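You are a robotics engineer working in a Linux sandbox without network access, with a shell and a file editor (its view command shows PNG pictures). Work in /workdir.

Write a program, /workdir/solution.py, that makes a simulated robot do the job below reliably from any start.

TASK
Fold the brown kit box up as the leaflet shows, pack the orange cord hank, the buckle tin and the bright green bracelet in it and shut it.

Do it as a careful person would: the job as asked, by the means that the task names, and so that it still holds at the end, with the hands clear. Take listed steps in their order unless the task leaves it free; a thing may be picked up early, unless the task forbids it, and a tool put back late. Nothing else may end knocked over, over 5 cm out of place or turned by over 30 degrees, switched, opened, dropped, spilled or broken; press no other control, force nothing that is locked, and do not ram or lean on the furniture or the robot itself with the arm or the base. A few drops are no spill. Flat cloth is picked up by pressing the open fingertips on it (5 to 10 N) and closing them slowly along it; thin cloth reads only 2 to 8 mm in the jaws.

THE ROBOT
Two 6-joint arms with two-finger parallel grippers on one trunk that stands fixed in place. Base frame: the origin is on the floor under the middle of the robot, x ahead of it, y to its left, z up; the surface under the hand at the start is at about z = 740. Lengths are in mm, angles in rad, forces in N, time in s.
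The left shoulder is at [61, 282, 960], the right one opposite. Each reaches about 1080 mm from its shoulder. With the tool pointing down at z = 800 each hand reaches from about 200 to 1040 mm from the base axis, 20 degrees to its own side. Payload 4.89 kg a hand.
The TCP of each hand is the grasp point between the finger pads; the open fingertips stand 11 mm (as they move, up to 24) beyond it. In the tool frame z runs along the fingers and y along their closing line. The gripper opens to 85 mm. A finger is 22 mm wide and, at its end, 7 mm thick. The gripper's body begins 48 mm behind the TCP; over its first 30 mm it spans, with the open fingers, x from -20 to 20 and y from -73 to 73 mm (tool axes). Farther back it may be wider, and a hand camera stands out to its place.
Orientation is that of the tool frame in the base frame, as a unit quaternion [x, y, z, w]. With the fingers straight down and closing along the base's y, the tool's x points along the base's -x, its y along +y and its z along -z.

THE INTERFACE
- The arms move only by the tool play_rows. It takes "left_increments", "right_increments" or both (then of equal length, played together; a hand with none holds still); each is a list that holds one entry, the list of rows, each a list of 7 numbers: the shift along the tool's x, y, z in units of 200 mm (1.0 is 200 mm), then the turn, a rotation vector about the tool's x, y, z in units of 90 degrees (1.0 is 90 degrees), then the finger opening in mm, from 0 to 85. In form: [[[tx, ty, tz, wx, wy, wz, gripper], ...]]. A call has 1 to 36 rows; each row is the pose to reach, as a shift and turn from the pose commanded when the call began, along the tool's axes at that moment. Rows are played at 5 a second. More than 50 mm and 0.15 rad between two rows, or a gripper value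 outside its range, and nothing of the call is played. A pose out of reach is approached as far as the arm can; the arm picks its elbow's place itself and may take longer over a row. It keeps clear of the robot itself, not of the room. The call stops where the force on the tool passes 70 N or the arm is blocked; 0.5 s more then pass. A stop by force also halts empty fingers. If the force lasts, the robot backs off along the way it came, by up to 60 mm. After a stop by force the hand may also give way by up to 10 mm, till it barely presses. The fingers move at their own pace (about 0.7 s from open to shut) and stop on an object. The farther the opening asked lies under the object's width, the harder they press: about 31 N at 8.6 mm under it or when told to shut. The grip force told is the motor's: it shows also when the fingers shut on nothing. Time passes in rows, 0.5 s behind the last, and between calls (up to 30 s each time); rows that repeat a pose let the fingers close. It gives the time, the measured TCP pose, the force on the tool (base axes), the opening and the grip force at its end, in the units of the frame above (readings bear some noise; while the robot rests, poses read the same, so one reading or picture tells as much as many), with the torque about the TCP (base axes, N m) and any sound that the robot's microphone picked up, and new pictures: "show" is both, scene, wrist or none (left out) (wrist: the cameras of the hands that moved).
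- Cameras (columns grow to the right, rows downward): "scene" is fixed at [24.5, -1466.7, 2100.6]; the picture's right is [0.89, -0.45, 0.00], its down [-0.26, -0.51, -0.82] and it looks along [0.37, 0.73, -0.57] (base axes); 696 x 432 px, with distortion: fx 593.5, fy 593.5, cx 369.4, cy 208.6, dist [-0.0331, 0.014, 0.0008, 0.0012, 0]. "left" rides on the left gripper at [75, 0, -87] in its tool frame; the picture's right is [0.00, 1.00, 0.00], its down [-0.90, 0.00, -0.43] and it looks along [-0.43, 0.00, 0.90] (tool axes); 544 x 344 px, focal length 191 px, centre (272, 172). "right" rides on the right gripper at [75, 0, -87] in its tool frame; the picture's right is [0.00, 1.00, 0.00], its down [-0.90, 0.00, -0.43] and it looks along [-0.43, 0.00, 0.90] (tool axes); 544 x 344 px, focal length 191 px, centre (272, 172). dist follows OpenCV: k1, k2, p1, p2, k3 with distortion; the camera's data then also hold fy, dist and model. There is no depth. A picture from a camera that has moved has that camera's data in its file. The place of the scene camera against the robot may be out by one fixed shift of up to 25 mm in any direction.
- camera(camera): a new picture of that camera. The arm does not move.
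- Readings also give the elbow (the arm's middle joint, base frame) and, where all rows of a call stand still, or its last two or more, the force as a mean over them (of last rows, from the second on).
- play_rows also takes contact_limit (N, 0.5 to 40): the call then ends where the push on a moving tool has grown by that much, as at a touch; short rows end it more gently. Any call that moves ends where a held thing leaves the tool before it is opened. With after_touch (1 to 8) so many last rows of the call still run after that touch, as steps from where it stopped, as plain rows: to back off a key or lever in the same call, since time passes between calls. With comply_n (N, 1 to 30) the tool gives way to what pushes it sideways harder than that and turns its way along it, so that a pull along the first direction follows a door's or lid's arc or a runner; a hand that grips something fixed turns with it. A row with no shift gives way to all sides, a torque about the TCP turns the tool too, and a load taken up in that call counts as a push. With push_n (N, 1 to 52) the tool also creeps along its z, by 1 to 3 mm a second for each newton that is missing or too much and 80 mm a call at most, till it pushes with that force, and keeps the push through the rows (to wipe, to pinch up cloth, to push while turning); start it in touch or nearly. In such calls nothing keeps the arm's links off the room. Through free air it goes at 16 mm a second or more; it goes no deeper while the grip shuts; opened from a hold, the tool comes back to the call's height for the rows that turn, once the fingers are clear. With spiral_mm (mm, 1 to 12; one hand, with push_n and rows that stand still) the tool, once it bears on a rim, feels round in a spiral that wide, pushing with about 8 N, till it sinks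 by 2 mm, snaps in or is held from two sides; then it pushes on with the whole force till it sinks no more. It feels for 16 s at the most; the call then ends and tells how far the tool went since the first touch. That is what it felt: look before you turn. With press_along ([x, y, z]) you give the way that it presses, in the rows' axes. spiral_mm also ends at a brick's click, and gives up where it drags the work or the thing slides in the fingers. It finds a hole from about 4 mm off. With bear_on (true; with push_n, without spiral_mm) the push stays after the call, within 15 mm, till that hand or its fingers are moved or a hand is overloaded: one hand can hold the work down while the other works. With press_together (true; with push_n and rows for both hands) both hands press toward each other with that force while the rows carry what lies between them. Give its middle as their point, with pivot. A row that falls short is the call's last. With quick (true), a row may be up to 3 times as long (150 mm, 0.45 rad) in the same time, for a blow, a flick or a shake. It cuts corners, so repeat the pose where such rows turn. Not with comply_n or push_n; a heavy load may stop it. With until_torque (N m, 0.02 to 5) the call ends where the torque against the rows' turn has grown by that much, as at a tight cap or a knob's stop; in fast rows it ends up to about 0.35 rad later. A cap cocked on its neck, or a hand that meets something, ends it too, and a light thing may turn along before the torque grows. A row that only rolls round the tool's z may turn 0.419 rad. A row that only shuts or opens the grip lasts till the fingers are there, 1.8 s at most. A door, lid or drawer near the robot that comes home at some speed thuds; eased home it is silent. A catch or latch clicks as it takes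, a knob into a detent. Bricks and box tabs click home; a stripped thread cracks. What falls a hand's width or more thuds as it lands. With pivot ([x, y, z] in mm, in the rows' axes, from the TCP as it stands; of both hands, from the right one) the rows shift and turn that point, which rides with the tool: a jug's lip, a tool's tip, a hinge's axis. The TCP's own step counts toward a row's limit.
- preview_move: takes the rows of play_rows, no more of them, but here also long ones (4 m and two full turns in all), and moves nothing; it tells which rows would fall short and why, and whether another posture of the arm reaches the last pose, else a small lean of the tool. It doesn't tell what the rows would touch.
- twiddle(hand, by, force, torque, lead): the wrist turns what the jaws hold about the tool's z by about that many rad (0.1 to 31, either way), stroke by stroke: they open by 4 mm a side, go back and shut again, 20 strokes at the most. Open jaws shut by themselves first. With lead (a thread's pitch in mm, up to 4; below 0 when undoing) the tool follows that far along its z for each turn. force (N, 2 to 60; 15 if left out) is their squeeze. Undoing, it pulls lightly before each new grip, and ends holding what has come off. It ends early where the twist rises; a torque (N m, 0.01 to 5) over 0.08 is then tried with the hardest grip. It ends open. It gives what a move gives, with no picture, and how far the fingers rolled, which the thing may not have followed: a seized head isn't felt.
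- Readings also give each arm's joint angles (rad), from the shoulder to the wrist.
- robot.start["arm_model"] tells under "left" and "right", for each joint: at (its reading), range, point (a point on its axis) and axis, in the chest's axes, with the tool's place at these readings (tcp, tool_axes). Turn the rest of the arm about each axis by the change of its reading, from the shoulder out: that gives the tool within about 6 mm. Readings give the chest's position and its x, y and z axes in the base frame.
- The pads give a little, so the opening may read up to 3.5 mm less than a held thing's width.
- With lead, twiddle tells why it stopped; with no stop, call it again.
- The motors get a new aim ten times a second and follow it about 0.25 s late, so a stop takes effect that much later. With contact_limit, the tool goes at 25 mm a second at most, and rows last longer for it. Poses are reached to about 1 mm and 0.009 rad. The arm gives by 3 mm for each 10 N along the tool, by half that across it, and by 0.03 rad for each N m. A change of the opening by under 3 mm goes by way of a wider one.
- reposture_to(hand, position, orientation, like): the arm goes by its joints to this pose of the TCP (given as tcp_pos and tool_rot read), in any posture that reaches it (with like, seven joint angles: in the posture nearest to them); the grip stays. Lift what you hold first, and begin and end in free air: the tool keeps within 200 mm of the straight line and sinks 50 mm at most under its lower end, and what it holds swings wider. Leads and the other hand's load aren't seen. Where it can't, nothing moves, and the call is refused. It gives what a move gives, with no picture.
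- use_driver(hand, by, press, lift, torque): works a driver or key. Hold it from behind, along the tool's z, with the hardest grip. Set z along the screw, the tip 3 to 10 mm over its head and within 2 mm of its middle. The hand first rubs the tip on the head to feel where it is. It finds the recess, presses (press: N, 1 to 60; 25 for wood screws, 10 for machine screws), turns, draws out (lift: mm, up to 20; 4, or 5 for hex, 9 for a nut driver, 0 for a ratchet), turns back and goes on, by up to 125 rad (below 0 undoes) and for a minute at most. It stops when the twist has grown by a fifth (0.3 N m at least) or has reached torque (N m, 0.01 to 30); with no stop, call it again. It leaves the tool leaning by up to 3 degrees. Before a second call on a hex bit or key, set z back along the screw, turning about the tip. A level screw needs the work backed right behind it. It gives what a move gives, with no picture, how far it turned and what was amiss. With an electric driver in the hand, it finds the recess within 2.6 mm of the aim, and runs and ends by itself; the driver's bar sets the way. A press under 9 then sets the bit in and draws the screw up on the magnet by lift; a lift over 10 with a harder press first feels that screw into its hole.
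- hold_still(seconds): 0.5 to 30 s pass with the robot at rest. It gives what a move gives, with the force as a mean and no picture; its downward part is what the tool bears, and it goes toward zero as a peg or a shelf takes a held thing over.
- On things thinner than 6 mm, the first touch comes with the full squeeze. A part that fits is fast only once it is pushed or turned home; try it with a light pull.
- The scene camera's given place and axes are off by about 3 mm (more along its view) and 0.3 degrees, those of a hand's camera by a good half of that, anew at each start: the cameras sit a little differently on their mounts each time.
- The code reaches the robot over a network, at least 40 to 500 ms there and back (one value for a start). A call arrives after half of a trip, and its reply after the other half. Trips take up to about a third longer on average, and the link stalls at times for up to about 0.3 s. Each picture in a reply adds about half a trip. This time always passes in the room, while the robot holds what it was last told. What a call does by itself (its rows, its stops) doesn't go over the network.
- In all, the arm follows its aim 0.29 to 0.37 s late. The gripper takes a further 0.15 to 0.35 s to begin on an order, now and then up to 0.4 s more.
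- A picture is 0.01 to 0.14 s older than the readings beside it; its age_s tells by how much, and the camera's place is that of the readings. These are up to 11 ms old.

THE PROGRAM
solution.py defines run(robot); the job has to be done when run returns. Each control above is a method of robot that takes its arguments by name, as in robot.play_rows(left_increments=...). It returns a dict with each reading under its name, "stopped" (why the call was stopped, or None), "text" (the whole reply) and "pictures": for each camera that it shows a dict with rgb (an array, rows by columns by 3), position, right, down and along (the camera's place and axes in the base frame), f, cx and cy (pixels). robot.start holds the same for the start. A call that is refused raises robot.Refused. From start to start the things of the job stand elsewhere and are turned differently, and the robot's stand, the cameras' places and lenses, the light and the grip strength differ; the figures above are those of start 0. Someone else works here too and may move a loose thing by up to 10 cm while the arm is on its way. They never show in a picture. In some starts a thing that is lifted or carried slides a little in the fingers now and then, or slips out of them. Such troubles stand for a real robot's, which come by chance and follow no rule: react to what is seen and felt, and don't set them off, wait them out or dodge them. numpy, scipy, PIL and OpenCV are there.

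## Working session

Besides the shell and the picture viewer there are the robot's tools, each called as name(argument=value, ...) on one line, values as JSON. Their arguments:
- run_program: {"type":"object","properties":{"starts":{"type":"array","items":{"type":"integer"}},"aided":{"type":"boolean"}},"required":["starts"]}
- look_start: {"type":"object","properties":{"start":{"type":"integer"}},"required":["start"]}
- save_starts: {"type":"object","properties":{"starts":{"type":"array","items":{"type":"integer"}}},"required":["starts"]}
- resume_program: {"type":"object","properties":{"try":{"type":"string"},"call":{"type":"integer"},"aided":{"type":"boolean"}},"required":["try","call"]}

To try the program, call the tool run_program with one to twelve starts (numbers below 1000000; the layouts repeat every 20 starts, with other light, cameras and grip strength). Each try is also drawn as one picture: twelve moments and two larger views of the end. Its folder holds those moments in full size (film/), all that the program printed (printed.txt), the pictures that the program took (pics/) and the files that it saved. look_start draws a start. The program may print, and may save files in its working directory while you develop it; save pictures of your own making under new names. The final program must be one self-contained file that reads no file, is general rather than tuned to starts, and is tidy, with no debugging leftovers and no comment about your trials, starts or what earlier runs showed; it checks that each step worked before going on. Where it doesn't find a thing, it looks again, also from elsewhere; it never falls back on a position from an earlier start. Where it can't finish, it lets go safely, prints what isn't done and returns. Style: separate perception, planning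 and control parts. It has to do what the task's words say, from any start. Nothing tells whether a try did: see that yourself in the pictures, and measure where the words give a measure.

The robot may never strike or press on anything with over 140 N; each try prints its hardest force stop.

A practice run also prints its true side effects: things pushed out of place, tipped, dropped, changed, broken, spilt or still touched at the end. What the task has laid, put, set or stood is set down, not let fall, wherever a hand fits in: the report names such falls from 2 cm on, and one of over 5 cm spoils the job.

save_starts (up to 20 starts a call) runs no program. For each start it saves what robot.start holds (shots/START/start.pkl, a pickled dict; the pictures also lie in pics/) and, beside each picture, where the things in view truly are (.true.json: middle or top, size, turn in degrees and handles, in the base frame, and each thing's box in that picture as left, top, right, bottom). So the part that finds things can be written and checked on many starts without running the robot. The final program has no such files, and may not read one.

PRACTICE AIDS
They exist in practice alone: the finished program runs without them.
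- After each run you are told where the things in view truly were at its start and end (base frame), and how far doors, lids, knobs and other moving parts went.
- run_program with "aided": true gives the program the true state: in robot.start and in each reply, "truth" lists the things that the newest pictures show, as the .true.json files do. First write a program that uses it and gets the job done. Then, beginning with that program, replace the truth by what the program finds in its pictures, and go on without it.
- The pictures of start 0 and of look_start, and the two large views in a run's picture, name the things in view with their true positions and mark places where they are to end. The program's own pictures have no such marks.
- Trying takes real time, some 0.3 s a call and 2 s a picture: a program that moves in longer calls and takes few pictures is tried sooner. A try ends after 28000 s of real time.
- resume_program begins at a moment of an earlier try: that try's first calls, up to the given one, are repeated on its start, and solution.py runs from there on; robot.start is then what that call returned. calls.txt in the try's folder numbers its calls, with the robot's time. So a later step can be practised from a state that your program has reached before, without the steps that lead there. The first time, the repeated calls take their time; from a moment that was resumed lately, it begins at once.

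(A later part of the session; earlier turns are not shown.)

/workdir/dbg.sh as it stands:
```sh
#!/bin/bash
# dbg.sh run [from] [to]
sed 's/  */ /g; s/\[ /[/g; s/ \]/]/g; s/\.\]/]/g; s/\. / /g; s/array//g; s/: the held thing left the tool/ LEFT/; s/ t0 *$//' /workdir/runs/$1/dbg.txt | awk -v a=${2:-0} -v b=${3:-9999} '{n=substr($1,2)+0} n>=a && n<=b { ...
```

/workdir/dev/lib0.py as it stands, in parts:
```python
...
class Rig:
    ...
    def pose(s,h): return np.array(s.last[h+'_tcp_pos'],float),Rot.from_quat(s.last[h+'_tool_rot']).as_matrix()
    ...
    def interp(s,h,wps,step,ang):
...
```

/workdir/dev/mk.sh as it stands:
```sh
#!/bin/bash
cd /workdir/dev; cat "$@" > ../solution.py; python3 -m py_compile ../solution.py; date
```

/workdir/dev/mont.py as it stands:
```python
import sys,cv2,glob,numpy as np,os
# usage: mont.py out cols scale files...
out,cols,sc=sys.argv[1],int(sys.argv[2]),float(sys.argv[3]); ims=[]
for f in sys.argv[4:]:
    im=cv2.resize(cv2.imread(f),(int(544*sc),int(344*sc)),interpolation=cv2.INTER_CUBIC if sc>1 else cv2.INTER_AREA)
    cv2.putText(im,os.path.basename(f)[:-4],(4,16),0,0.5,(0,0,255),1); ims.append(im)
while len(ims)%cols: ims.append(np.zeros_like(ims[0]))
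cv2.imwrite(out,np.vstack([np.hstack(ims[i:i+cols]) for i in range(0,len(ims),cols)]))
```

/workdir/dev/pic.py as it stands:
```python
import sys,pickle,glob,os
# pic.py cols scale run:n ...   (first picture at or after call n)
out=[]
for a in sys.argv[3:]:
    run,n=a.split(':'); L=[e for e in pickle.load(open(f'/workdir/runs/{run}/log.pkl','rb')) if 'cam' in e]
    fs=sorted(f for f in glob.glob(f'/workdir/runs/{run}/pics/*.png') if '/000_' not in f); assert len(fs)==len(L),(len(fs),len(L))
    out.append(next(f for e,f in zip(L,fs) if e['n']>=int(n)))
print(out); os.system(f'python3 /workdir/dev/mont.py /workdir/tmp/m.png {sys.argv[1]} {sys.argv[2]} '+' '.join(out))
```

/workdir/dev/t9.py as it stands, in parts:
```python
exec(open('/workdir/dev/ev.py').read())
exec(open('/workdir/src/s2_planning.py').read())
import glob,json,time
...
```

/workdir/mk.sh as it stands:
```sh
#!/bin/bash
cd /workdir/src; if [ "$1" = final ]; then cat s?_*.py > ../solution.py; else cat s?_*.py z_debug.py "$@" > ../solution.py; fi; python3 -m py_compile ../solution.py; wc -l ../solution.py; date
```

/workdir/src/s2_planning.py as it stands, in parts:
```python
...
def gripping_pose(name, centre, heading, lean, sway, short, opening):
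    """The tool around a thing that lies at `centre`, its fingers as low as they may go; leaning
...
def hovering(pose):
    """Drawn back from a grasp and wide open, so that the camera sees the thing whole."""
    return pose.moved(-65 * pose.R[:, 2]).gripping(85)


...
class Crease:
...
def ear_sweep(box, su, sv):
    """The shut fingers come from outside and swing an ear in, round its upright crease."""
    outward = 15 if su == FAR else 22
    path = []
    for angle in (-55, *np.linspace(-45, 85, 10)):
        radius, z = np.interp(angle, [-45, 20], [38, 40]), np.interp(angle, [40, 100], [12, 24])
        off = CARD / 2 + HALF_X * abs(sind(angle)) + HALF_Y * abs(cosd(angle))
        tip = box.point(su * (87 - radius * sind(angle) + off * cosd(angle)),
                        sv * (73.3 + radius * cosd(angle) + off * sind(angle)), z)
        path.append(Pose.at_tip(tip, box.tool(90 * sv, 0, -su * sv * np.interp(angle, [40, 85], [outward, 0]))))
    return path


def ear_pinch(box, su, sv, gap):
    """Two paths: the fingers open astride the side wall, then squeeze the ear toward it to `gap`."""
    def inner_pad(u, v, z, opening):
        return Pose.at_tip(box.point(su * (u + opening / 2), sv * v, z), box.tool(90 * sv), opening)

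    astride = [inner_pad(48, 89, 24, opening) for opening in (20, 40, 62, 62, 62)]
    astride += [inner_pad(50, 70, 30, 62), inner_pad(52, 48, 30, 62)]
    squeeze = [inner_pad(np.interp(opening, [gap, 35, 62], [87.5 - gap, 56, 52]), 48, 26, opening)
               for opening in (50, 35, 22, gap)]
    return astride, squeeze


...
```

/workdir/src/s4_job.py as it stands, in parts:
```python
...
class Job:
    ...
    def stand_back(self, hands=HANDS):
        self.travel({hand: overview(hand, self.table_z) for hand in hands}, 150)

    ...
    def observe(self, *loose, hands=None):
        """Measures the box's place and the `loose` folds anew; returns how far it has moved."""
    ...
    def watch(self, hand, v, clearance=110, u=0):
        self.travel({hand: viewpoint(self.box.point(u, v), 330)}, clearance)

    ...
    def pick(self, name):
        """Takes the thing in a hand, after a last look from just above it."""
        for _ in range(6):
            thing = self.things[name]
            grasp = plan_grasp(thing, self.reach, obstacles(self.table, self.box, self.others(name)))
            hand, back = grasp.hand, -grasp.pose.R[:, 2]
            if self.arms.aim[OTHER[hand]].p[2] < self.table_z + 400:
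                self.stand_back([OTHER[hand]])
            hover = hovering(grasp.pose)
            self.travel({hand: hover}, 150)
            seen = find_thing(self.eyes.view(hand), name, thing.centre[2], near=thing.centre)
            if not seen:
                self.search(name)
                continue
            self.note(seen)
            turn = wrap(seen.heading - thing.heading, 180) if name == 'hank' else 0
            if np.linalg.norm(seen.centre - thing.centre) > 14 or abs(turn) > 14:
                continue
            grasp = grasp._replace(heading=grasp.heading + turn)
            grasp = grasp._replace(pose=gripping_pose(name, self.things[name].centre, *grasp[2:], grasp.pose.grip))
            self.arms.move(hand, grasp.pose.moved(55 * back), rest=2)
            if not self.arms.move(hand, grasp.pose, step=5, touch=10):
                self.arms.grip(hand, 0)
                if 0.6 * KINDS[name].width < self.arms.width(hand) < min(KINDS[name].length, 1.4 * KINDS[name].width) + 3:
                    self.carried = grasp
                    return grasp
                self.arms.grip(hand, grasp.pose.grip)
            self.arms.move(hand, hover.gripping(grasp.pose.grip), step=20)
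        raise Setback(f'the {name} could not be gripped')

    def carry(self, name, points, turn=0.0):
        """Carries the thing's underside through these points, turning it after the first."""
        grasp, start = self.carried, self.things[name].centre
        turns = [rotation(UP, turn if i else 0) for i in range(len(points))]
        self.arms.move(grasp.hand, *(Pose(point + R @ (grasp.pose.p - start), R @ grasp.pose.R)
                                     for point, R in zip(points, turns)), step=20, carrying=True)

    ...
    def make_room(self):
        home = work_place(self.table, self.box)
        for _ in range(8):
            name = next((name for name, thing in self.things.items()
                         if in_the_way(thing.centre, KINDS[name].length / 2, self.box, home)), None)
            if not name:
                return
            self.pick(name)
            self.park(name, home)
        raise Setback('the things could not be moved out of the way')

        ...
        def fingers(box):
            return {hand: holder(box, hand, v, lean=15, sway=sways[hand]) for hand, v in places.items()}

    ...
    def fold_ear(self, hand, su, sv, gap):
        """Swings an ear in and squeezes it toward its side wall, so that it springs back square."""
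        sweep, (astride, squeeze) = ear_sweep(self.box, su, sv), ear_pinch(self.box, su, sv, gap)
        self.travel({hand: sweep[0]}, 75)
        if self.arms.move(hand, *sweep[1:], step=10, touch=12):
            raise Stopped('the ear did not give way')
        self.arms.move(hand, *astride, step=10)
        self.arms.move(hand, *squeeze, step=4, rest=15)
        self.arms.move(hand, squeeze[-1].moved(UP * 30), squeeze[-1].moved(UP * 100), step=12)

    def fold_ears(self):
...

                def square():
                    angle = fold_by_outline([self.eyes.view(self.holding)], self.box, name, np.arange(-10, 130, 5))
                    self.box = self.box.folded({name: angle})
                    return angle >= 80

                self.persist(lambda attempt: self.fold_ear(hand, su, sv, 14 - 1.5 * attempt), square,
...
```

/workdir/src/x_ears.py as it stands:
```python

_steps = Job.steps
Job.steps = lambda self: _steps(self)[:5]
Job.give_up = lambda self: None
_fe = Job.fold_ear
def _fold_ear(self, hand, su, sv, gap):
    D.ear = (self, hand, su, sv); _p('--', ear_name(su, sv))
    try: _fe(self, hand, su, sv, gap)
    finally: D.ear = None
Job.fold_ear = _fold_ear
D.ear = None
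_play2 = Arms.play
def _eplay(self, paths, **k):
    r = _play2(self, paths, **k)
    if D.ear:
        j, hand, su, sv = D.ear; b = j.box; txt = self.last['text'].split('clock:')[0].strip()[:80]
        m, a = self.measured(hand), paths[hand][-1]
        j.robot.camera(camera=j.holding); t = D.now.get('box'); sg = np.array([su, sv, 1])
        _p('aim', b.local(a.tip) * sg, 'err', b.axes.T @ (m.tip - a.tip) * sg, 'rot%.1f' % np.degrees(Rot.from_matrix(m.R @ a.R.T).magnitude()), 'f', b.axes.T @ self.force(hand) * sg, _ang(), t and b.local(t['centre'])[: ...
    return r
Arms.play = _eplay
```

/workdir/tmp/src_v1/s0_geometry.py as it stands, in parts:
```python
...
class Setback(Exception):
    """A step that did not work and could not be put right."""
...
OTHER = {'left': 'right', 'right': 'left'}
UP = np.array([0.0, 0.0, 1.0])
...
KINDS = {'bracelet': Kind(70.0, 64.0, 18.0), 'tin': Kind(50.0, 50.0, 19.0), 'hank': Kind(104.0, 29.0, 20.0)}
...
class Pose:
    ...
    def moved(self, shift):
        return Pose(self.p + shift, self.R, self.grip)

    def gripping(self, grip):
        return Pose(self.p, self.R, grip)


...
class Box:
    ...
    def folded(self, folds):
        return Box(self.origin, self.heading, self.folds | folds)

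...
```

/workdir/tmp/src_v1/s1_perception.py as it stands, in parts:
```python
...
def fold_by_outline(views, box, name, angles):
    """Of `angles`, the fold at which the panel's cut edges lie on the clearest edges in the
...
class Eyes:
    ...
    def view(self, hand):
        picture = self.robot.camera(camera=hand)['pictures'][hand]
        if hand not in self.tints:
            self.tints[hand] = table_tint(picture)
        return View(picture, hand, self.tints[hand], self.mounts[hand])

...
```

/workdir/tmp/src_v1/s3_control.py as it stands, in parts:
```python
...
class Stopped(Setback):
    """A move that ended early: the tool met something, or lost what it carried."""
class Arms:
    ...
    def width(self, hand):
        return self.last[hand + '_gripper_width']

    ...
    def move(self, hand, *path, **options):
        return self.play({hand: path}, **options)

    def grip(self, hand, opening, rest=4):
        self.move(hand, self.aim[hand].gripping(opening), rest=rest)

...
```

```bash
cd /workdir && python3 - <<'P'
p='src/s2_planning.py'; s=open(p).read()
def rep(old,new):
    global s
    assert old in s, old; s=s.replace(old,new)
rep("for angle in (-55, *np.linspace(-45, 85, 10)):","for angle in (-55, *np.linspace(-45, 78, 10)):")
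rep("np.interp(angle, [40, 100], [12, 24])","np.interp(angle, [40, 78], [12, 21])")
rep("np.interp(angle, [40, 85], [outward, 0])","np.interp(angle, [36, 78], [outward, 0])")
rep('''    """Two paths: the fingers open astride the side wall, then squeeze the ear toward it to `gap`."""''',
    '''    """Two paths: the fingers open, clear of the ear's crease, and go astride the side wall; then
    they squeeze the ear toward it to `gap`."""''')
rep("""    astride = [inner_pad(48, 89, 24, opening) for opening in (20, 40, 62, 62, 62)]
    astride += [inner_pad(50, 70, 30, 62), inner_pad(52, 48, 30, 62)]""",
"""    astride = [inner_pad(51, 95, 24, opening) for opening in (20, 40, 62, 62, 62)]
    astride += [inner_pad(51, 70, 30, 62), inner_pad(52, 48, 30, 62)]""")
open(p,'w').write(s)
p='src/s4_job.py'; s=open(p).read()
rep("""        if self.arms.move(hand, *sweep[1:], step=10, touch=12):
            raise Stopped('the ear did not give way')
        self.arms.move(hand, *astride, step=10)
""","""        if self.arms.move(hand, *sweep[1:], *astride, step=10, touch=10):
            raise Stopped('the ear did not give way')
""")
rep("""                def square():
                    angle = fold_by_outline([self.eyes.view(self.holding)], self.box, name, np.arange(-10, 130, 5))
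                    self.box = self.box.folded({name: angle})
                    return angle >= 80
""","""                def measure():
                    angle = fold_by_outline([self.eyes.view(self.holding)], self.box, name, np.arange(-10, 130, 5))
                    self.box = self.box.folded({name: angle})
                    return angle

                def square():
                    if 80 <= measure() <= 105:
                        return True
                    self.watch(hand, 150 * sv)
                    self.observe()
                    return measure() >= 80
""")
open(p,'w').write(s)
P
sed -i 's/^Job.fold_ear = _fold_ear/Job.fold_ear = _fold_ear/' src/x_ears.py; ./mk.sh x_ears.py
```

```text
1765 ../solution.py
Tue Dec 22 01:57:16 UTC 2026
```

run_program(starts=[51,45,71,63], aided=true)

```text
start 51: the program ran to its end; ended at 319 s after 163 calls; force stops 0; side effects: kit box is still touched; picture: runs/060_start51/film.png
truly, at the start (base frame, mm): brown kit box middle [818.0, 98.0, 741.0], turned 149.0 degrees; orange cord hank middle [887.0, 475.0, 750.0], turned 85.0 degrees; brown kit box inside top [817.0, 96.0, 743.0], turned 149.0 degrees; buckle tin middle [782.0, -246.0, 749.0], turned -146.0 degrees; bright green bracelet middle [913.0, -189.0, 749.0], turned -162.0 degrees; brown kit box lid flap middle [671.0, -148.0, 741.0], turned to 0.0 degrees (shut 90.0, open 0.0); brown kit box left lid wing middle [802.0, -124.0, 741.0], turned to 0.0 degrees (shut 90.0, open 0.0); brown kit box lid middle [718.0, -70.0, 741.0], turned to 0.0 degrees (shut 90.0, open 0.0); brown kit box right front ear middle [776.0, 242.0, 741.0], turned to -0.0 degrees (shut 90.0, open 0.0); brown kit box right side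 middle [723.0, 154.0, 741.0], turned to 0.0 degrees (shut 90.0, open 0.0); brown kit box right lid wing middle [630.0, -21.0, 741.0], turned to 0.0 degrees (shut 90.0, open 0.0); brown kit box left back ear middle [861.0, -44.0, 741.0], turned to 0.0 degrees (shut 90.0, open 0.0); brown kit box inner wall middle [896.0, 230.0, 741.0], turned to 0.0 degrees (shut 90.0, open 0.0); brown kit box back wall middle [766.0, 12.0, 741.0], turned to -0.0 degrees (shut 90.0, open 0.0); brown kit box wall top middle [883.0, 207.0, 741.0], turned to -0.0 degrees (shut 90.0, open 0.0); brown kit box front wall middle [869.0, 184.0, 741.0], turned to -0.0 degrees (shut 90.0, open 0.0)
truly, at the end (base frame, mm): brown kit box middle [691.0, 2.0, 741.0], turned -180.0 degrees; orange cord hank middle [887.0, 475.0, 750.0], turned 85.0 degrees; brown kit box inside top [692.0, 0.0, 743.0], turned -180.0 degrees; buckle tin middle [781.0, -361.0, 749.0], turned -151.0 degrees; bright green bracelet middle [913.0, -189.0, 749.0], turned -162.0 degrees; brown kit box back wall middle [692.0, -98.0, 741.0], turned to 0.3 degrees (shut 90.0, open 0.0); brown kit box left back ear middle [751.0, -70.0, 764.0], turned to 93.3 degrees (shut 90.0, open 0.0); brown kit box right back ear middle [632.0, -70.0, 765.0], turned to 93.0 degrees (shut 90.0, open 0.0); brown kit box left side middle [777.0, 2.0, 765.0], turned to 91.3 degrees (shut 90.0, open 0.0); brown kit box right side middle [605.0, 1.0, 765.0], turned to 89.4 degrees (shut 90.0, open 0.0); brown kit box right front ear middle [633.0, 72.0, 765.0], turned to 96.1 degrees (shut 90.0, open 0.0); brown kit box left front ear middle [748.0, 72.0, 764.0], turned to 96.9 degrees (shut 90.0, open 0.0); brown kit box front wall middle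 [691.0, 102.0, 742.0], turned to 0.2 degrees (shut 90.0, open 0.0); brown kit box lid middle [692.0, -193.0, 742.0], turned to -0.3 degrees (shut 90.0, open 0.0); brown kit box wall top middle [691.0, 129.0, 742.0], turned to 0.5 degrees (shut 90.0, open 0.0); brown kit box right lid wing middle [592.0, -197.0, 742.0], turned to 0.1 degrees (shut 90.0, open 0.0)
truly, parts that move: brown kit box lid flap turns from 90 (shut) to 0 (open) degrees: 0 at the start, 0 to 0.3 on the way, 0.3 at the end; brown kit box left lid wing turns from 90 (shut) to 0 (open) degrees: 0 at the start, 0 to 0.7 on the way, 0.6 at the end; brown kit box lid turns from 90 (shut) to 0 (open) degrees: 0 at the start, -0.4 to 0.3 on the way, -0.3 at the end; brown kit box right front ear turns from 90 (shut) to 0 (open) degrees: -0 at the start, -45.5 to 165.8 on the way, 96.1 at the end; brown kit box right side turns from 90 (shut) to 0 (open) degrees: 0 at the start, -2.6 to 150.9 on the way, 89.4 at the end; brown kit box right lid wing turns from 90 (shut) to 0 (open) degrees: 0 at the start, 0 to 0.1 on the way, 0.1 at the end; brown kit box left back ear turns from 90 (shut) to 0 (open) degrees: 0 at the start, -56.3 to 164.5 on the way, 93.3 at the end; brown kit box inner wall turns from 90 (shut) to 0 (open) degrees: 0 at the start, 0 to 0 on the way, -0 at the end
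The box is folded, packed and shut.

start 45: the program ran to its end; ended at 369 s after 171 calls; force stops 0; side effects: kit box is still touched; picture: runs/060_start45/film.png
truly, at the start (base frame, mm): brown kit box middle [752.0, 67.0, 741.0], turned 27.0 degrees; orange cord hank middle [834.0, 496.0, 750.0], turned 164.0 degrees; brown kit box inside top [751.0, 69.0, 743.0], turned 27.0 degrees; buckle tin middle [779.0, -208.0, 749.0], turned 117.0 degrees; bright green bracelet middle [878.0, -168.0, 749.0], turned -62.0 degrees; brown kit box lid flap middle [624.0, 323.0, 741.0], turned to 0.0 degrees (shut 90.0, open 0.0); brown kit box lid middle [665.0, 242.0, 741.0], turned to -0.0 degrees (shut 90.0, open 0.0); brown kit box right lid wing middle [753.0, 289.0, 741.0], turned to 0.0 degrees (shut 90.0, open 0.0); brown kit box left lid wing middle [574.0, 200.0, 741.0], turned to 0.0 degrees (shut 90.0, open 0.0); brown kit box back wall middle [707.0, 157.0, 741.0], turned to -0.0 degrees (shut 90.0, open 0.0); brown kit box right back ear middle [806.0, 205.0, 741.0], turned to 0.0 degrees (shut 90.0, open 0.0); brown kit box left back ear middle [609.0, 107.0, 741.0], turned to 0.0 degrees (shut 90.0, open 0.0); brown kit box right side middle [851.0, 116.0, 741.0], turned to 0.0 degrees (shut 90.0, open 0.0); brown kit box left side middle [653.0, 18.0, 741.0], turned to 0.0 degrees (shut 90.0, open 0.0); brown kit box left front ear middle [699.0, -74.0, 741.0], turned to -0.0 degrees (shut 90.0, open 0.0); brown kit box inner wall middle [821.0, -70.0, 741.0], turned to 0.0 degrees (shut 90.0, open 0.0)
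truly, at the end (base frame, mm): brown kit box middle [684.0, 1.0, 741.0], turned 0.0 degrees; orange cord hank middle [834.0, 496.0, 750.0], turned 164.0 degrees; brown kit box inside top [684.0, 2.0, 743.0], turned 0.0 degrees; buckle tin middle [777.0, -240.0, 749.0], turned 117.0 degrees; bright green bracelet middle [918.0, -203.0, 749.0], turned -60.0 degrees; brown kit box back wall middle [683.0, 101.0, 741.0], turned to 0.3 degrees (shut 90.0, open 0.0); brown kit box right back ear middle [744.0, 72.0, 765.0], turned to 94.1 degrees (shut 90.0, open 0.0); brown kit box left back ear middle [624.0, 72.0, 764.0], turned to 93.6 degrees (shut 90.0, open 0.0); brown kit box right side middle [771.0, 1.0, 765.0], turned to 88.6 degrees (shut 90.0, open 0.0); brown kit box left side middle [598.0, 0.0, 765.0], turned to 91.0 degrees (shut 90.0, open 0.0); brown kit box right front ear middle [742.0, -69.0, 766.0], turned to 96.2 degrees (shut 90.0, open 0.0); brown kit box left front ear middle [627.0, -70.0, 765.0], turned to 95.2 degrees (shut 90.0, open 0.0); brown kit box front wall middle [685.0, -100.0, 742.0], turned to 0.3 degrees (shut 90.0, open 0.0); brown kit box lid middle [683.0, 196.0, 742.0], turned to -0.1 degrees (shut 90.0, open 0.0); brown kit box wall top middle [685.0, -127.0, 742.0], turned to 0.5 degrees (shut 90.0, open 0.0); brown kit box right lid wing middle [782.0, 200.0, 742.0], turned to 0.1 degrees (shut 90.0, open 0.0)
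truly, parts that move: brown kit box lid flap turns from 90 (shut) to 0 (open) degrees: 0 at the start, 0 to 0.2 on the way, 0.2 at the end; brown kit box lid turns from 90 (shut) to 0 (open) degrees: -0 at the start, -0.3 to 0.3 on the way, -0.1 at the end; brown kit box right lid wing turns from 90 (shut) to 0 (open) degrees: 0 at the start, 0 to 0.1 on the way, 0.1 at the end; brown kit box left lid wing turns from 90 (shut) to 0 (open) degrees: 0 at the start, 0 to 0.2 on the way, 0.1 at the end; brown kit box back wall turns from 90 (shut) to 0 (open) degrees: -0 at the start, -0.4 to 0.3 on the way, 0.3 at the end; brown kit box right back ear turns from 90 (shut) to 0 (open) degrees: 0 at the start, -62.1 to 164.4 on the way, 94.1 at the end; brown kit box left back ear turns from 90 (shut) to 0 (open) degrees: 0 at the start, -55.3 to 163.8 on the way, 93.6 at the end; brown kit box right side turns from 90 (shut) to 0 (open) degrees: 0 at the start, 0 to 155.7 on the way, 88.6 at the end
The box is folded, packed and shut.

start 71: the program ran to its end; ended at 291 s after 141 calls; force stops 0; side effects: kit box is still touched; picture: runs/060_start71/film.png
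truly, at the start (base frame, mm): brown kit box middle [818.0, 98.0, 741.0], turned 149.0 degrees; orange cord hank middle [887.0, 475.0, 750.0], turned 85.0 degrees; brown kit box inside top [817.0, 96.0, 743.0], turned 149.0 degrees; buckle tin middle [782.0, -246.0, 749.0], turned -146.0 degrees; bright green bracelet middle [913.0, -189.0, 749.0], turned -162.0 degrees; brown kit box lid flap middle [671.0, -148.0, 741.0], turned to 0.0 degrees (shut 90.0, open 0.0); brown kit box right front ear middle [776.0, 242.0, 741.0], turned to -0.0 degrees (shut 90.0, open 0.0); brown kit box right lid wing middle [630.0, -21.0, 741.0], turned to 0.0 degrees (shut 90.0, open 0.0); brown kit box lid middle [718.0, -70.0, 741.0], turned to 0.0 degrees (shut 90.0, open 0.0); brown kit box right side middle [723.0, 154.0, 741.0], turned to 0.0 degrees (shut 90.0, open 0.0); brown kit box left lid wing middle [802.0, -124.0, 741.0], turned to 0.0 degrees (shut 90.0, open 0.0); brown kit box right back ear middle [672.0, 68.0, 741.0], turned to 0.0 degrees (shut 90.0, open 0.0); brown kit box back wall middle [766.0, 12.0, 741.0], turned to -0.0 degrees (shut 90.0, open 0.0); brown kit box front wall middle [869.0, 184.0, 741.0], turned to -0.0 degrees (shut 90.0, open 0.0); brown kit box wall top middle [883.0, 207.0, 741.0], turned to -0.0 degrees (shut 90.0, open 0.0); brown kit box inner wall middle [896.0, 230.0, 741.0], turned to 0.0 degrees (shut 90.0, open 0.0)
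truly, at the end (base frame, mm): brown kit box middle [686.0, 0.0, 741.0], turned 180.0 degrees; orange cord hank middle [887.0, 475.0, 750.0], turned 85.0 degrees; brown kit box inside top [686.0, -2.0, 743.0], turned 180.0 degrees; buckle tin middle [783.0, -360.0, 749.0], turned -146.0 degrees; bright green bracelet middle [913.0, -189.0, 749.0], turned -162.0 degrees; brown kit box back wall middle [686.0, -101.0, 741.0], turned to 0.3 degrees (shut 90.0, open 0.0); brown kit box left back ear middle [746.0, -71.0, 764.0], turned to 96.5 degrees (shut 90.0, open 0.0); brown kit box right back ear middle [625.0, -72.0, 765.0], turned to 93.3 degrees (shut 90.0, open 0.0); brown kit box left side middle [772.0, -1.0, 765.0], turned to 91.2 degrees (shut 90.0, open 0.0); brown kit box right side middle [599.0, 0.0, 765.0], turned to 88.8 degrees (shut 90.0, open 0.0); brown kit box right front ear middle [629.0, 71.0, 766.0], turned to 94.7 degrees (shut 90.0, open 0.0); brown kit box left front ear middle [743.0, 71.0, 764.0], turned to 92.7 degrees (shut 90.0, open 0.0); brown kit box front wall middle [687.0, 100.0, 742.0], turned to 0.1 degrees (shut 90.0, open 0.0); brown kit box lid middle [685.0, -196.0, 742.0], turned to -0.1 degrees (shut 90.0, open 0.0); brown kit box wall top middle [687.0, 127.0, 742.0], turned to 0.6 degrees (shut 90.0, open 0.0); brown kit box right lid wing middle [586.0, -198.0, 742.0], turned to 0.1 degrees (shut 90.0, open 0.0)
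truly, parts that move: brown kit box lid flap turns from 90 (shut) to 0 (open) degrees: 0 at the start, 0 to 0.4 on the way, 0.4 at the end; brown kit box right front ear turns from 90 (shut) to 0 (open) degrees: -0 at the start, -53.1 to 164.8 on the way, 94.7 at the end; brown kit box right lid wing turns from 90 (shut) to 0 (open) degrees: 0 at the start, 0 to 0.1 on the way, 0.1 at the end; brown kit box lid turns from 90 (shut) to 0 (open) degrees: 0 at the start, -0.3 to 0.3 on the way, -0.1 at the end; brown kit box right side turns from 90 (shut) to 0 (open) degrees: 0 at the start, -1.6 to 153 on the way, 88.8 at the end; brown kit box left lid wing turns from 90 (shut) to 0 (open) degrees: 0 at the start, 0 to 0.6 on the way, 0.6 at the end; brown kit box right back ear turns from 90 (shut) to 0 (open) degrees: 0 at the start, -53.1 to 163.6 on the way, 93.3 at the end; brown kit box back wall turns from 90 (shut) to 0 (open) degrees: -0 at the start, -0.4 to 0.3 on the way, 0.3 at the end
The box is folded, packed and shut.

start 63: the program ran to its end; ended at 277 s after 129 calls; force stops 0; side effects: kit box is still touched; picture: runs/060_start63/film.png
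truly, at the start (base frame, mm): brown kit box middle [774.0, 43.0, 741.0], turned 159.0 degrees; orange cord hank middle [866.0, 345.0, 750.0], turned -116.0 degrees; brown kit box inside top [774.0, 41.0, 743.0], turned 159.0 degrees; buckle tin middle [709.0, -350.0, 749.0], turned 14.0 degrees; bright green bracelet middle [967.0, -113.0, 749.0], turned -45.0 degrees; brown kit box right lid wing middle [609.0, -105.0, 741.0], turned to 0.0 degrees (shut 90.0, open 0.0); brown kit box lid flap middle [670.0, -223.0, 741.0], turned to 0.0 degrees (shut 90.0, open 0.0); brown kit box right front ear middle [709.0, 178.0, 741.0], turned to -0.0 degrees (shut 90.0, open 0.0); brown kit box right side middle [672.0, 83.0, 741.0], turned to -0.0 degrees (shut 90.0, open 0.0); brown kit box lid middle [703.0, -139.0, 741.0], turned to -0.0 degrees (shut 90.0, open 0.0); brown kit box right back ear middle [636.0, -10.0, 741.0], turned to 0.0 degrees (shut 90.0, open 0.0); brown kit box back wall middle [738.0, -51.0, 741.0], turned to -0.0 degrees (shut 90.0, open 0.0); brown kit box left lid wing middle [795.0, -178.0, 741.0], turned to 0.0 degrees (shut 90.0, open 0.0); brown kit box front wall middle [811.0, 136.0, 741.0], turned to -0.0 degrees (shut 90.0, open 0.0); brown kit box wall top middle [821.0, 161.0, 741.0], turned to -0.0 degrees (shut 90.0, open 0.0); brown kit box inner wall middle [830.0, 186.0, 741.0], turned to 0.0 degrees (shut 90.0, open 0.0)
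truly, at the end (base frame, mm): brown kit box middle [691.0, -1.0, 741.0], turned 179.0 degrees; orange cord hank middle [866.0, 345.0, 750.0], turned -116.0 degrees; brown kit box inside top [691.0, -3.0, 743.0], turned 179.0 degrees; buckle tin middle [717.0, -400.0, 749.0], turned 13.0 degrees; bright green bracelet middle [967.0, -113.0, 749.0], turned -45.0 degrees; brown kit box back wall middle [690.0, -101.0, 741.0], turned to 0.3 degrees (shut 90.0, open 0.0); brown kit box left back ear middle [751.0, -73.0, 765.0], turned to 95.0 degrees (shut 90.0, open 0.0); brown kit box right back ear middle [630.0, -72.0, 765.0], turned to 94.2 degrees (shut 90.0, open 0.0); brown kit box left side middle [778.0, -2.0, 765.0], turned to 89.4 degrees (shut 90.0, open 0.0); brown kit box right side middle [605.0, 0.0, 765.0], turned to 90.4 degrees (shut 90.0, open 0.0); brown kit box left front ear middle [749.0, 70.0, 765.0], turned to 93.0 degrees (shut 90.0, open 0.0); brown kit box right front ear middle [635.0, 71.0, 765.0], turned to 93.3 degrees (shut 90.0, open 0.0); brown kit box front wall middle [692.0, 99.0, 742.0], turned to 0.0 degrees (shut 90.0, open 0.0); brown kit box lid middle [689.0, -196.0, 742.0], turned to -0.2 degrees (shut 90.0, open 0.0); brown kit box wall top middle [692.0, 126.0, 742.0], turned to 0.4 degrees (shut 90.0, open 0.0); brown kit box left lid wing middle [789.0, -200.0, 742.0], turned to 0.3 degrees (shut 90.0, open 0.0)
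truly, parts that move: brown kit box right lid wing turns from 90 (shut) to 0 (open) degrees: 0 at the start, 0 to 0 on the way, 0 at the end; brown kit box lid flap turns from 90 (shut) to 0 (open) degrees: 0 at the start, 0 to 0.2 on the way, 0.2 at the end; brown kit box right front ear turns from 90 (shut) to 0 (open) degrees: -0 at the start, -54 to 162.7 on the way, 93.3 at the end; brown kit box right side turns from 90 (shut) to 0 (open) degrees: -0 at the start, -2.9 to 153.8 on the way, 90.4 at the end; brown kit box lid turns from 90 (shut) to 0 (open) degrees: -0 at the start, -0.2 to 0.3 on the way, -0.2 at the end; brown kit box right back ear turns from 90 (shut) to 0 (open) degrees: 0 at the start, -53.9 to 165 on the way, 94.2 at the end; brown kit box back wall turns from 90 (shut) to 0 (open) degrees: -0 at the start, -0.4 to 0.3 on the way, 0.3 at the end; brown kit box left lid wing turns from 90 (shut) to 0 (open) degrees: 0 at the start, 0 to 0.4 on the way, 0.3 at the end
The box is folded, packed and shut.
```

```bash
cd /workdir && for r in 51 45 71 63; do echo "== $r"; ./dbg.sh 060_start$r 60 | grep -E "aim \[83|!!|>>" | cut -c1-130; done; ./dbg.sh 060_start51 24 70 | cut -c1-100;  ./dbg.sh 057_start49 255 380 | cut -c1-140
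```

```text
== 51
#114  aim [83 48 24.2] err [-0.5 -2.2 -0.5] rot0.5 f [-0.8 0 -0.1] lbe=136 lfe=-28 ls=84 rbe=-21 rfe=-21 rs=89 [-0.2 1.6]
#125  aim [83 48 24.2] err [0.4 1.5 -0.6] rot0.3 f [0.4 1 -0.3] lbe=93 lfe=-28 ls=91 rbe=135 rfe=-21 rs=82 [-0.8 1.6]
#143  aim [83 48 24.2] err [-1.4 -0.2 -1.1] rot0.2 f [-0.7 0.7 0.1] lbe=93 lfe=134 ls=85 rbe=93 rfe=-21 rs=89 [1 -0.6]
#146  >> row 3 (left hand) LEFT
#148  >> row 3 (left hand) LEFT
#156  aim [83 48 24.2] err [-0.7 -1.8 -1] rot0.3 f [-0.4 0.7 0.3] lbe=93 lfe=97 ls=91 rbe=93 rfe=135 rs=84 [0 0.4]
#159  >> row 3 (left hand) LEFT
== 45
#122  aim [83 48 24.2] err [-0.9 0.5 -0.1] rot0.5 f [0.2 0.6 0.1] lbe=-28 lfe=-28 ls=90 rbe=136 rfe=-32 rs=86 [-1 1]
#131  aim [83 48 24.2] err [0.1 -0 -0.4] rot0.5 f [-0.3 0.8 0.3] lbe=136 lfe=-28 ls=84 rbe=94 rfe=-32 rs=89 [1 1]
#132  >> row 10 (left hand) LEFT
#151  aim [83 48 24.2] err [-0.3 -1.3 -1] rot0.3 f [0.2 0.1 0.2] lbe=94 lfe=-28 ls=90 rbe=94 rfe=137 rs=84 [-1.2 -1.7]
#154  >> row 3 (right hand) LEFT
#164  aim [83 48 24.2] err [-0.7 1.7 0.5] rot0.5 f [-0 -0.1 -0.5] lbe=94 lfe=130 ls=85 rbe=94 rfe=96 rs=89 [1.2 -1.7]
#167  >> row 3 (right hand) LEFT
== 71
#97  aim [83 48 24.2] err [0.5 1.8 -0.6] rot0.5 f [0.3 0.4 0] lbe=135 lfe=-32 ls=84 rbe=-27 rfe=-27 rs=90 [0.6 1.2]
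#98  >> row 9 (right hand) LEFT
#108  aim [83 48 24.2] err [0.9 0.4 1.5] rot0.2 f [1 0.9 -0.8] lbe=97 lfe=-32 ls=92 rbe=137 rfe=-27 rs=84 [-0.6 1.2]
#125  aim [83 48 24.2] err [-0 -0.2 -1.9] rot0.1 f [0.5 -0.5 -0.4] lbe=97 lfe=135 ls=84 rbe=93 rfe=-27 rs=89 [0.5 -1]
#134  aim [83 48 24.2] err [-0.4 -0 -1.9] rot0.3 f [-0.4 -0.5 0.5] lbe=97 lfe=93 ls=91 rbe=93 rfe=134 rs=82 [-0.5 -1]
#137  >> row 3 (left hand) LEFT
== 63
#88  aim [83 48 24.2] err [1 -0.1 -0.6] rot0.4 f [-0.2 1.2 0.6] lbe=138 lfe=-25 ls=83 rbe=-27 rfe=-27 rs=90 [-2 0.9]
#97  aim [83 48 24.2] err [-1.7 -0.6 -0.5] rot0.3 f [-1.6 -0.4 1.9] lbe=95 lfe=-25 ls=87 rbe=133 rfe=-27 rs=84 [1 0.9]
#115  aim [83 48 24.2] err [-0.3 -0.6 0.3] rot0.1 f [0.3 0.5 0.2] lbe=95 lfe=135 ls=83 rbe=94 rfe=-27 rs=90 [-0.8 -0.9]
#124  aim [83 48 24.2] err [0.4 0.1 -0.2] rot0.2 f [-0.3 0.1 0.8] lbe=95 lfe=93 ls=89 rbe=94 rfe=134 rs=84 [0.8 -0.9]
#25  thing tin r [779.9 -254.8] err[-1.1 0.2] z749 tilt0
#28  picked tin right [180 0 0 0] w 48.9
#37  thing tin r [780.6 -360.8] err[-0.4 0.2] z749 tilt0
#41  box lr [816.4 99.1] -120.8 q0.97 err[-1.9 -0.1] 0.2
#44  box l [815.9 99.3] -121.1 q0.92 err[-2.5 -0] -0.1
#46  felt 739.75
#52  box lr [715.7 13.6] -96.0 q0.98 err[-1.4 -1.5] -0.0
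#55  box l [715.7 12.9] -96.2 q0.65 err[-1.4 -0.7] -0.2
#57  felt 739.57
#63  box lr [691 1.7] -90.2 q0.98 err[-1 -1.7] -0.2
#256  box lr [675.4 4.9] 90.5 q0.89 err[-1.6 0.9] -0.5 t0 bw:46 lid:23 |bw=46 fw=90 iw=88 lbe=93 lfe=90 ls=90 lid=24 rbe=97 rfe=90 rs=90 wt=
#261  thing hank l [923.2 375.5] err[0.2 -1.5] z750 tilt0 -1
#268  thing hank l [1000.8 353.5] err[0.8 -0.5] z750 tilt0 -0
#271  thing hank l [1001.4 353.6] err[1.4 -0.4] z750 tilt0 0
#279  thing hank l [1000.8 356.6] err[0.8 -0.4] z750 tilt0 -0
#286  thing hank l [1000.1 356.3] err[1.1 -0.7] z750 tilt0 -0
#289  picked hank left [298 -30 -8 0] w 31.1
#298  thing hank l [920.1 360.2] err[1.1 0.2] z750 tilt0 0
#300  thing hank l [918.3 361.2] err[-0.7 1.2] z750 tilt0 0
#303  picked hank left [115 0 0 0] w 29.0
#304  box r [675.9 6.5] 90.3 q0.97 err[-0.1 1.5] -0.7
#314  thing hank l [665.3 52.8] err[0.3 -0.2] z753 tilt0 1
#317  box lr [675.6 5.1] 90.4 q0.98 err[-0.4 0.1] -0.6
#319  thing tin r [756.3 -239.9] err[0.3 1.1] z749 tilt0
#322  picked tin right [180 0 0 0] w 49.0
#323  box l [675.4 4.5] 90.4 q0.99 err[-0.6 -0.5] -0.6
#332  thing tin r [633.7 -4.6] err[1.7 0.4] z752 tilt0
#335  box lr [675.7 4.9] 90.4 q0.98 err[-0.3 -0.1] -0.6
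#337  thing bracelet r [936.9 -300.9] err[-0.1 -0.9] z749 tilt0
#340  picked bracelet right [180 0 0 0] w 70.0
#341  box l [675.6 4.4] 90.3 q0.99 err[-0.4 -0.6] -0.7
#342  >> row 25 (right hand) LEFT
#344  !! carry stopped in row 25 (right hand) LEFT; the commanded pose is now the measured one
#348  thing bracelet r [728.7 4.2] err[3.7 2.2] z752 tilt180
#351  box lr [675.7 5] 90.4 q0.98 err[-0.3 0] -0.6
#354  thing bracelet l [727.5 2.2] err[2.5 0.2] z752 tilt180
#357  picked bracelet left [165 0 0 0] w 64.0
#358  box r [675.5 6.4] 90.3 q0.82 err[-0.5 1.4] -0.7
#366  thing bracelet l [712.5 -6.8] err[3.5 1.2] z752 tilt180
#369  box lr [675.6 5] 90.4 q0.99 err[-0.4 -0] -0.6
#372  thing hank r [664 54.5] err[-1 1.5] z753 tilt0 0
#372  thing tin r [631.1 -4.4] err[-0.9 0.6] z752 tilt0
#372  thing bracelet r [710.5 -5.9] err[1.5 2.1] z752 tilt180
#377  box lr [675.4 4.5] 90.3 q0.79 err[-0.6 -0.5] -0.7
```

```bash
cd /workdir && sed -n 268,292p runs/057_start49/calls.txt | tr '\n' ';'; python3 dev/pic.py 3 1.0 057_start49:268 057_start49:271 057_start49:279 057_start49:286 057_start49:348 057_start49:372
```

```text
268 692.3 s camera;269 696.0 s play_rows;270 697.3 s play_rows;271 697.6 s camera;272 699.5 s play_rows;273 702.8 s play_rows;274 704.5 s hold_still;275 705.9 s play_rows;276 707.5 s play_rows;277 710.0 s play_rows;278 711.2 s play_rows;279 711.5 s camera;280 713.3 s play_rows;281 716.6 s play_rows;282 718.3 s hold_still;283 719.8 s play_rows;284 721.4 s play_rows;285 723.9 s play_rows;286 724.2 s camera;287 726.1 s play_rows;288 729.3 s play_rows;289 732.1 s play_rows;290 734.6 s play_rows;291 736.6 s play_rows;292 739.1 s play_rows;['/workdir/runs/057_start49/pics/315_left.png', '/workdir/runs/057_start49/pics/318_left.png', '/workdir/runs/057_start49/pics/327_left.png',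 '/workdir/runs/057_start49/pics/334_left.png', '/workdir/runs/057_start49/pics/399_right.png', '/workdir/runs/057_start49/pics/429_left.png']
```

View /workdir/tmp/m.png

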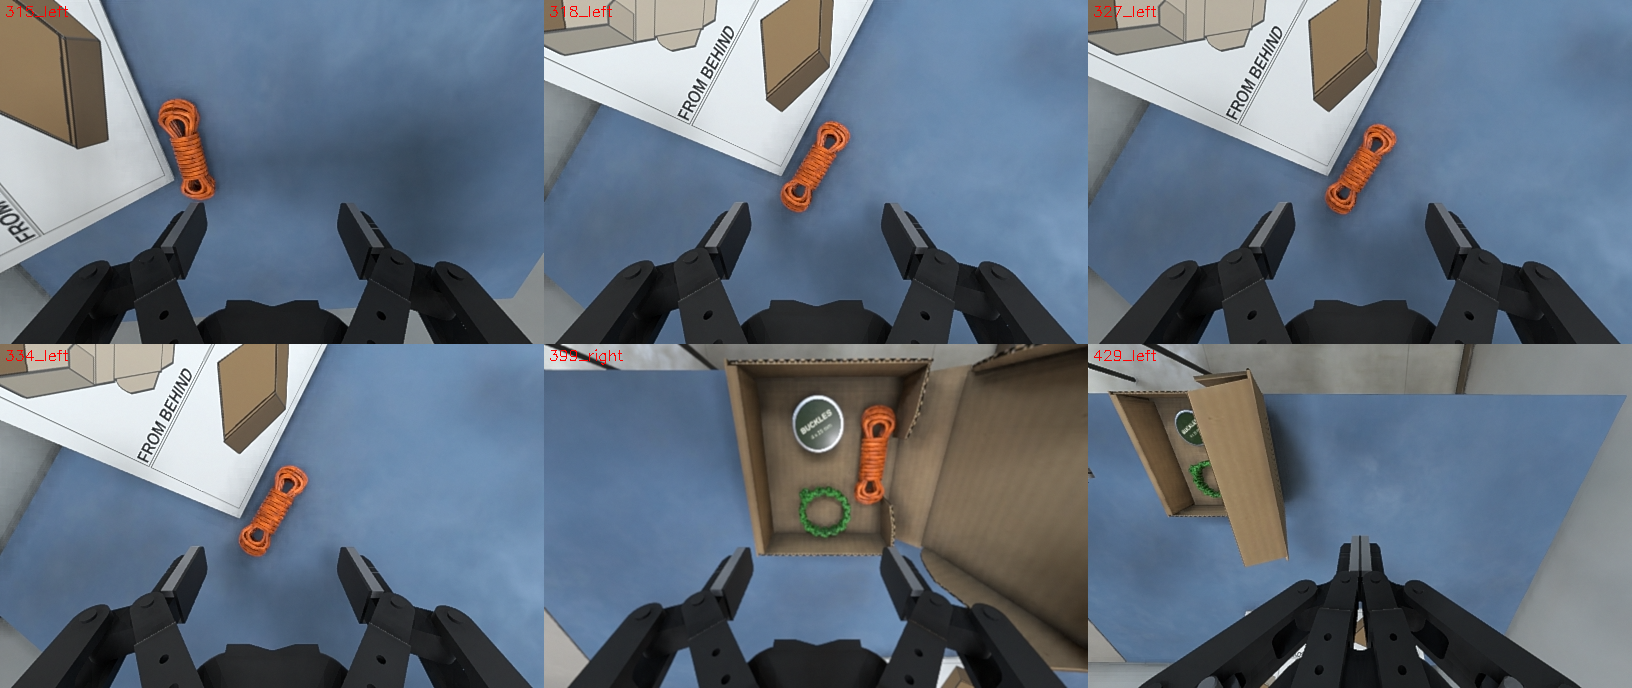

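```bash
cd /workdir && python3 - <<'P'
p='src/s4_job.py'; s=open(p).read()
def rep(old,new):
    global s
    assert old in s, old; s=s.replace(old,new)
rep("""            hand, back = grasp.hand, -grasp.pose.R[:, 2]
            if self.arms.aim[OTHER[hand]].p[2] < self.table_z + 400:
                self.stand_back([OTHER[hand]])
            hover = hovering(grasp.pose)
""","""            hand, hover = grasp.hand, hovering(grasp.pose)
            if self.arms.aim[OTHER[hand]].p[2] < self.table_z + 400:
                self.stand_back([OTHER[hand]])
""")
a=s.index("            grasp = grasp._replace(pose=gripping_pose(name"); b=s.index("    def carry(self")
s=s[:a]+'''            pose = gripping_pose(name, self.things[name].centre, *grasp[2:], grasp.pose.grip)
            if self.close_on(name, hand, pose):
                self.carried = grasp._replace(pose=self.arms.aim[hand])
                return self.carried
            self.arms.move(hand, hover.gripping(pose.grip), step=20)
        raise Setback(f'the {name} could not be gripped')

    def close_on(self, name, hand, pose):
        """Comes down round the thing and grips it; a touch near the end only makes the grip a
        little higher. Returns whether the thing is in the fingers."""
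        kind = KINDS[name]
        self.arms.move(hand, pose.moved(-55 * pose.R[:, 2]), rest=2)
        if self.arms.move(hand, pose, step=5, touch=10):
            if self.arms.aim[hand].p[2] > pose.p[2] + 4:
                return False
            self.arms.move(hand, self.arms.aim[hand].moved(UP * 2.5))
        self.arms.grip(hand, 0)
        if 0.6 * kind.width < self.arms.width(hand) < min(kind.length, 1.4 * kind.width) + 3:
            return True
        self.arms.grip(hand, pose.grip)
        return False

'''+s[b:]
rep("""        for _ in range(6):
            thing = self.things[name]
            grasp = plan_grasp""","""        for _ in range(8):
            thing = self.things[name]
            grasp = plan_grasp""")
open(p,'w').write(s)
P
grep -n "grasp.pose\|carried" src/s4_job.py src/s2_planning.py; ./mk.sh
```

```text
src/s4_job.py:12:        self.carried = None         # the grasp, while a thing is in it
src/s4_job.py:140:            hand, hover = grasp.hand, hovering(grasp.pose)
src/s4_job.py:153:            pose = gripping_pose(name, self.things[name].centre, *grasp[2:], grasp.pose.grip)
src/s4_job.py:155:                self.carried = grasp._replace(pose=self.arms.aim[hand])
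src/s4_job.py:156:                return self.carried
src/s4_job.py:177:        grasp, start = self.carried, self.things[name].centre
src/s4_job.py:179:        self.arms.move(grasp.hand, *(Pose(point + R @ (grasp.pose.p - start), R @ grasp.pose.R)
src/s4_job.py:183:        """Lowers the carried thing until it is borne, about `depth` below, and lets it go."""
src/s4_job.py:184:        hand = self.carried.hand
src/s4_job.py:189:        self.carried = None
src/s4_job.py:196:        hand = self.carried.hand
src/s4_job.py:212:        hand = self.carried.hand
src/s4_job.py:217:            self.carried = None
src/s4_job.py:221:        """Sets the carried thing down where it is out of the way and easy to take."""
src/s4_job.py:223:        spot = parking_spot(thing, self.carried, self.reach, self.table, self.box, home, self.others(name))
src/s4_job.py:607:        """Sets down what is carried and takes the hands clear."""
src/s4_job.py:608:        if self.carried:
src/s2_planning.py:179:    """Points for a carried thing's underside: low over the table, round the raised lid on its far
1754 ../solution.py
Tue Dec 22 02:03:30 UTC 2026
```

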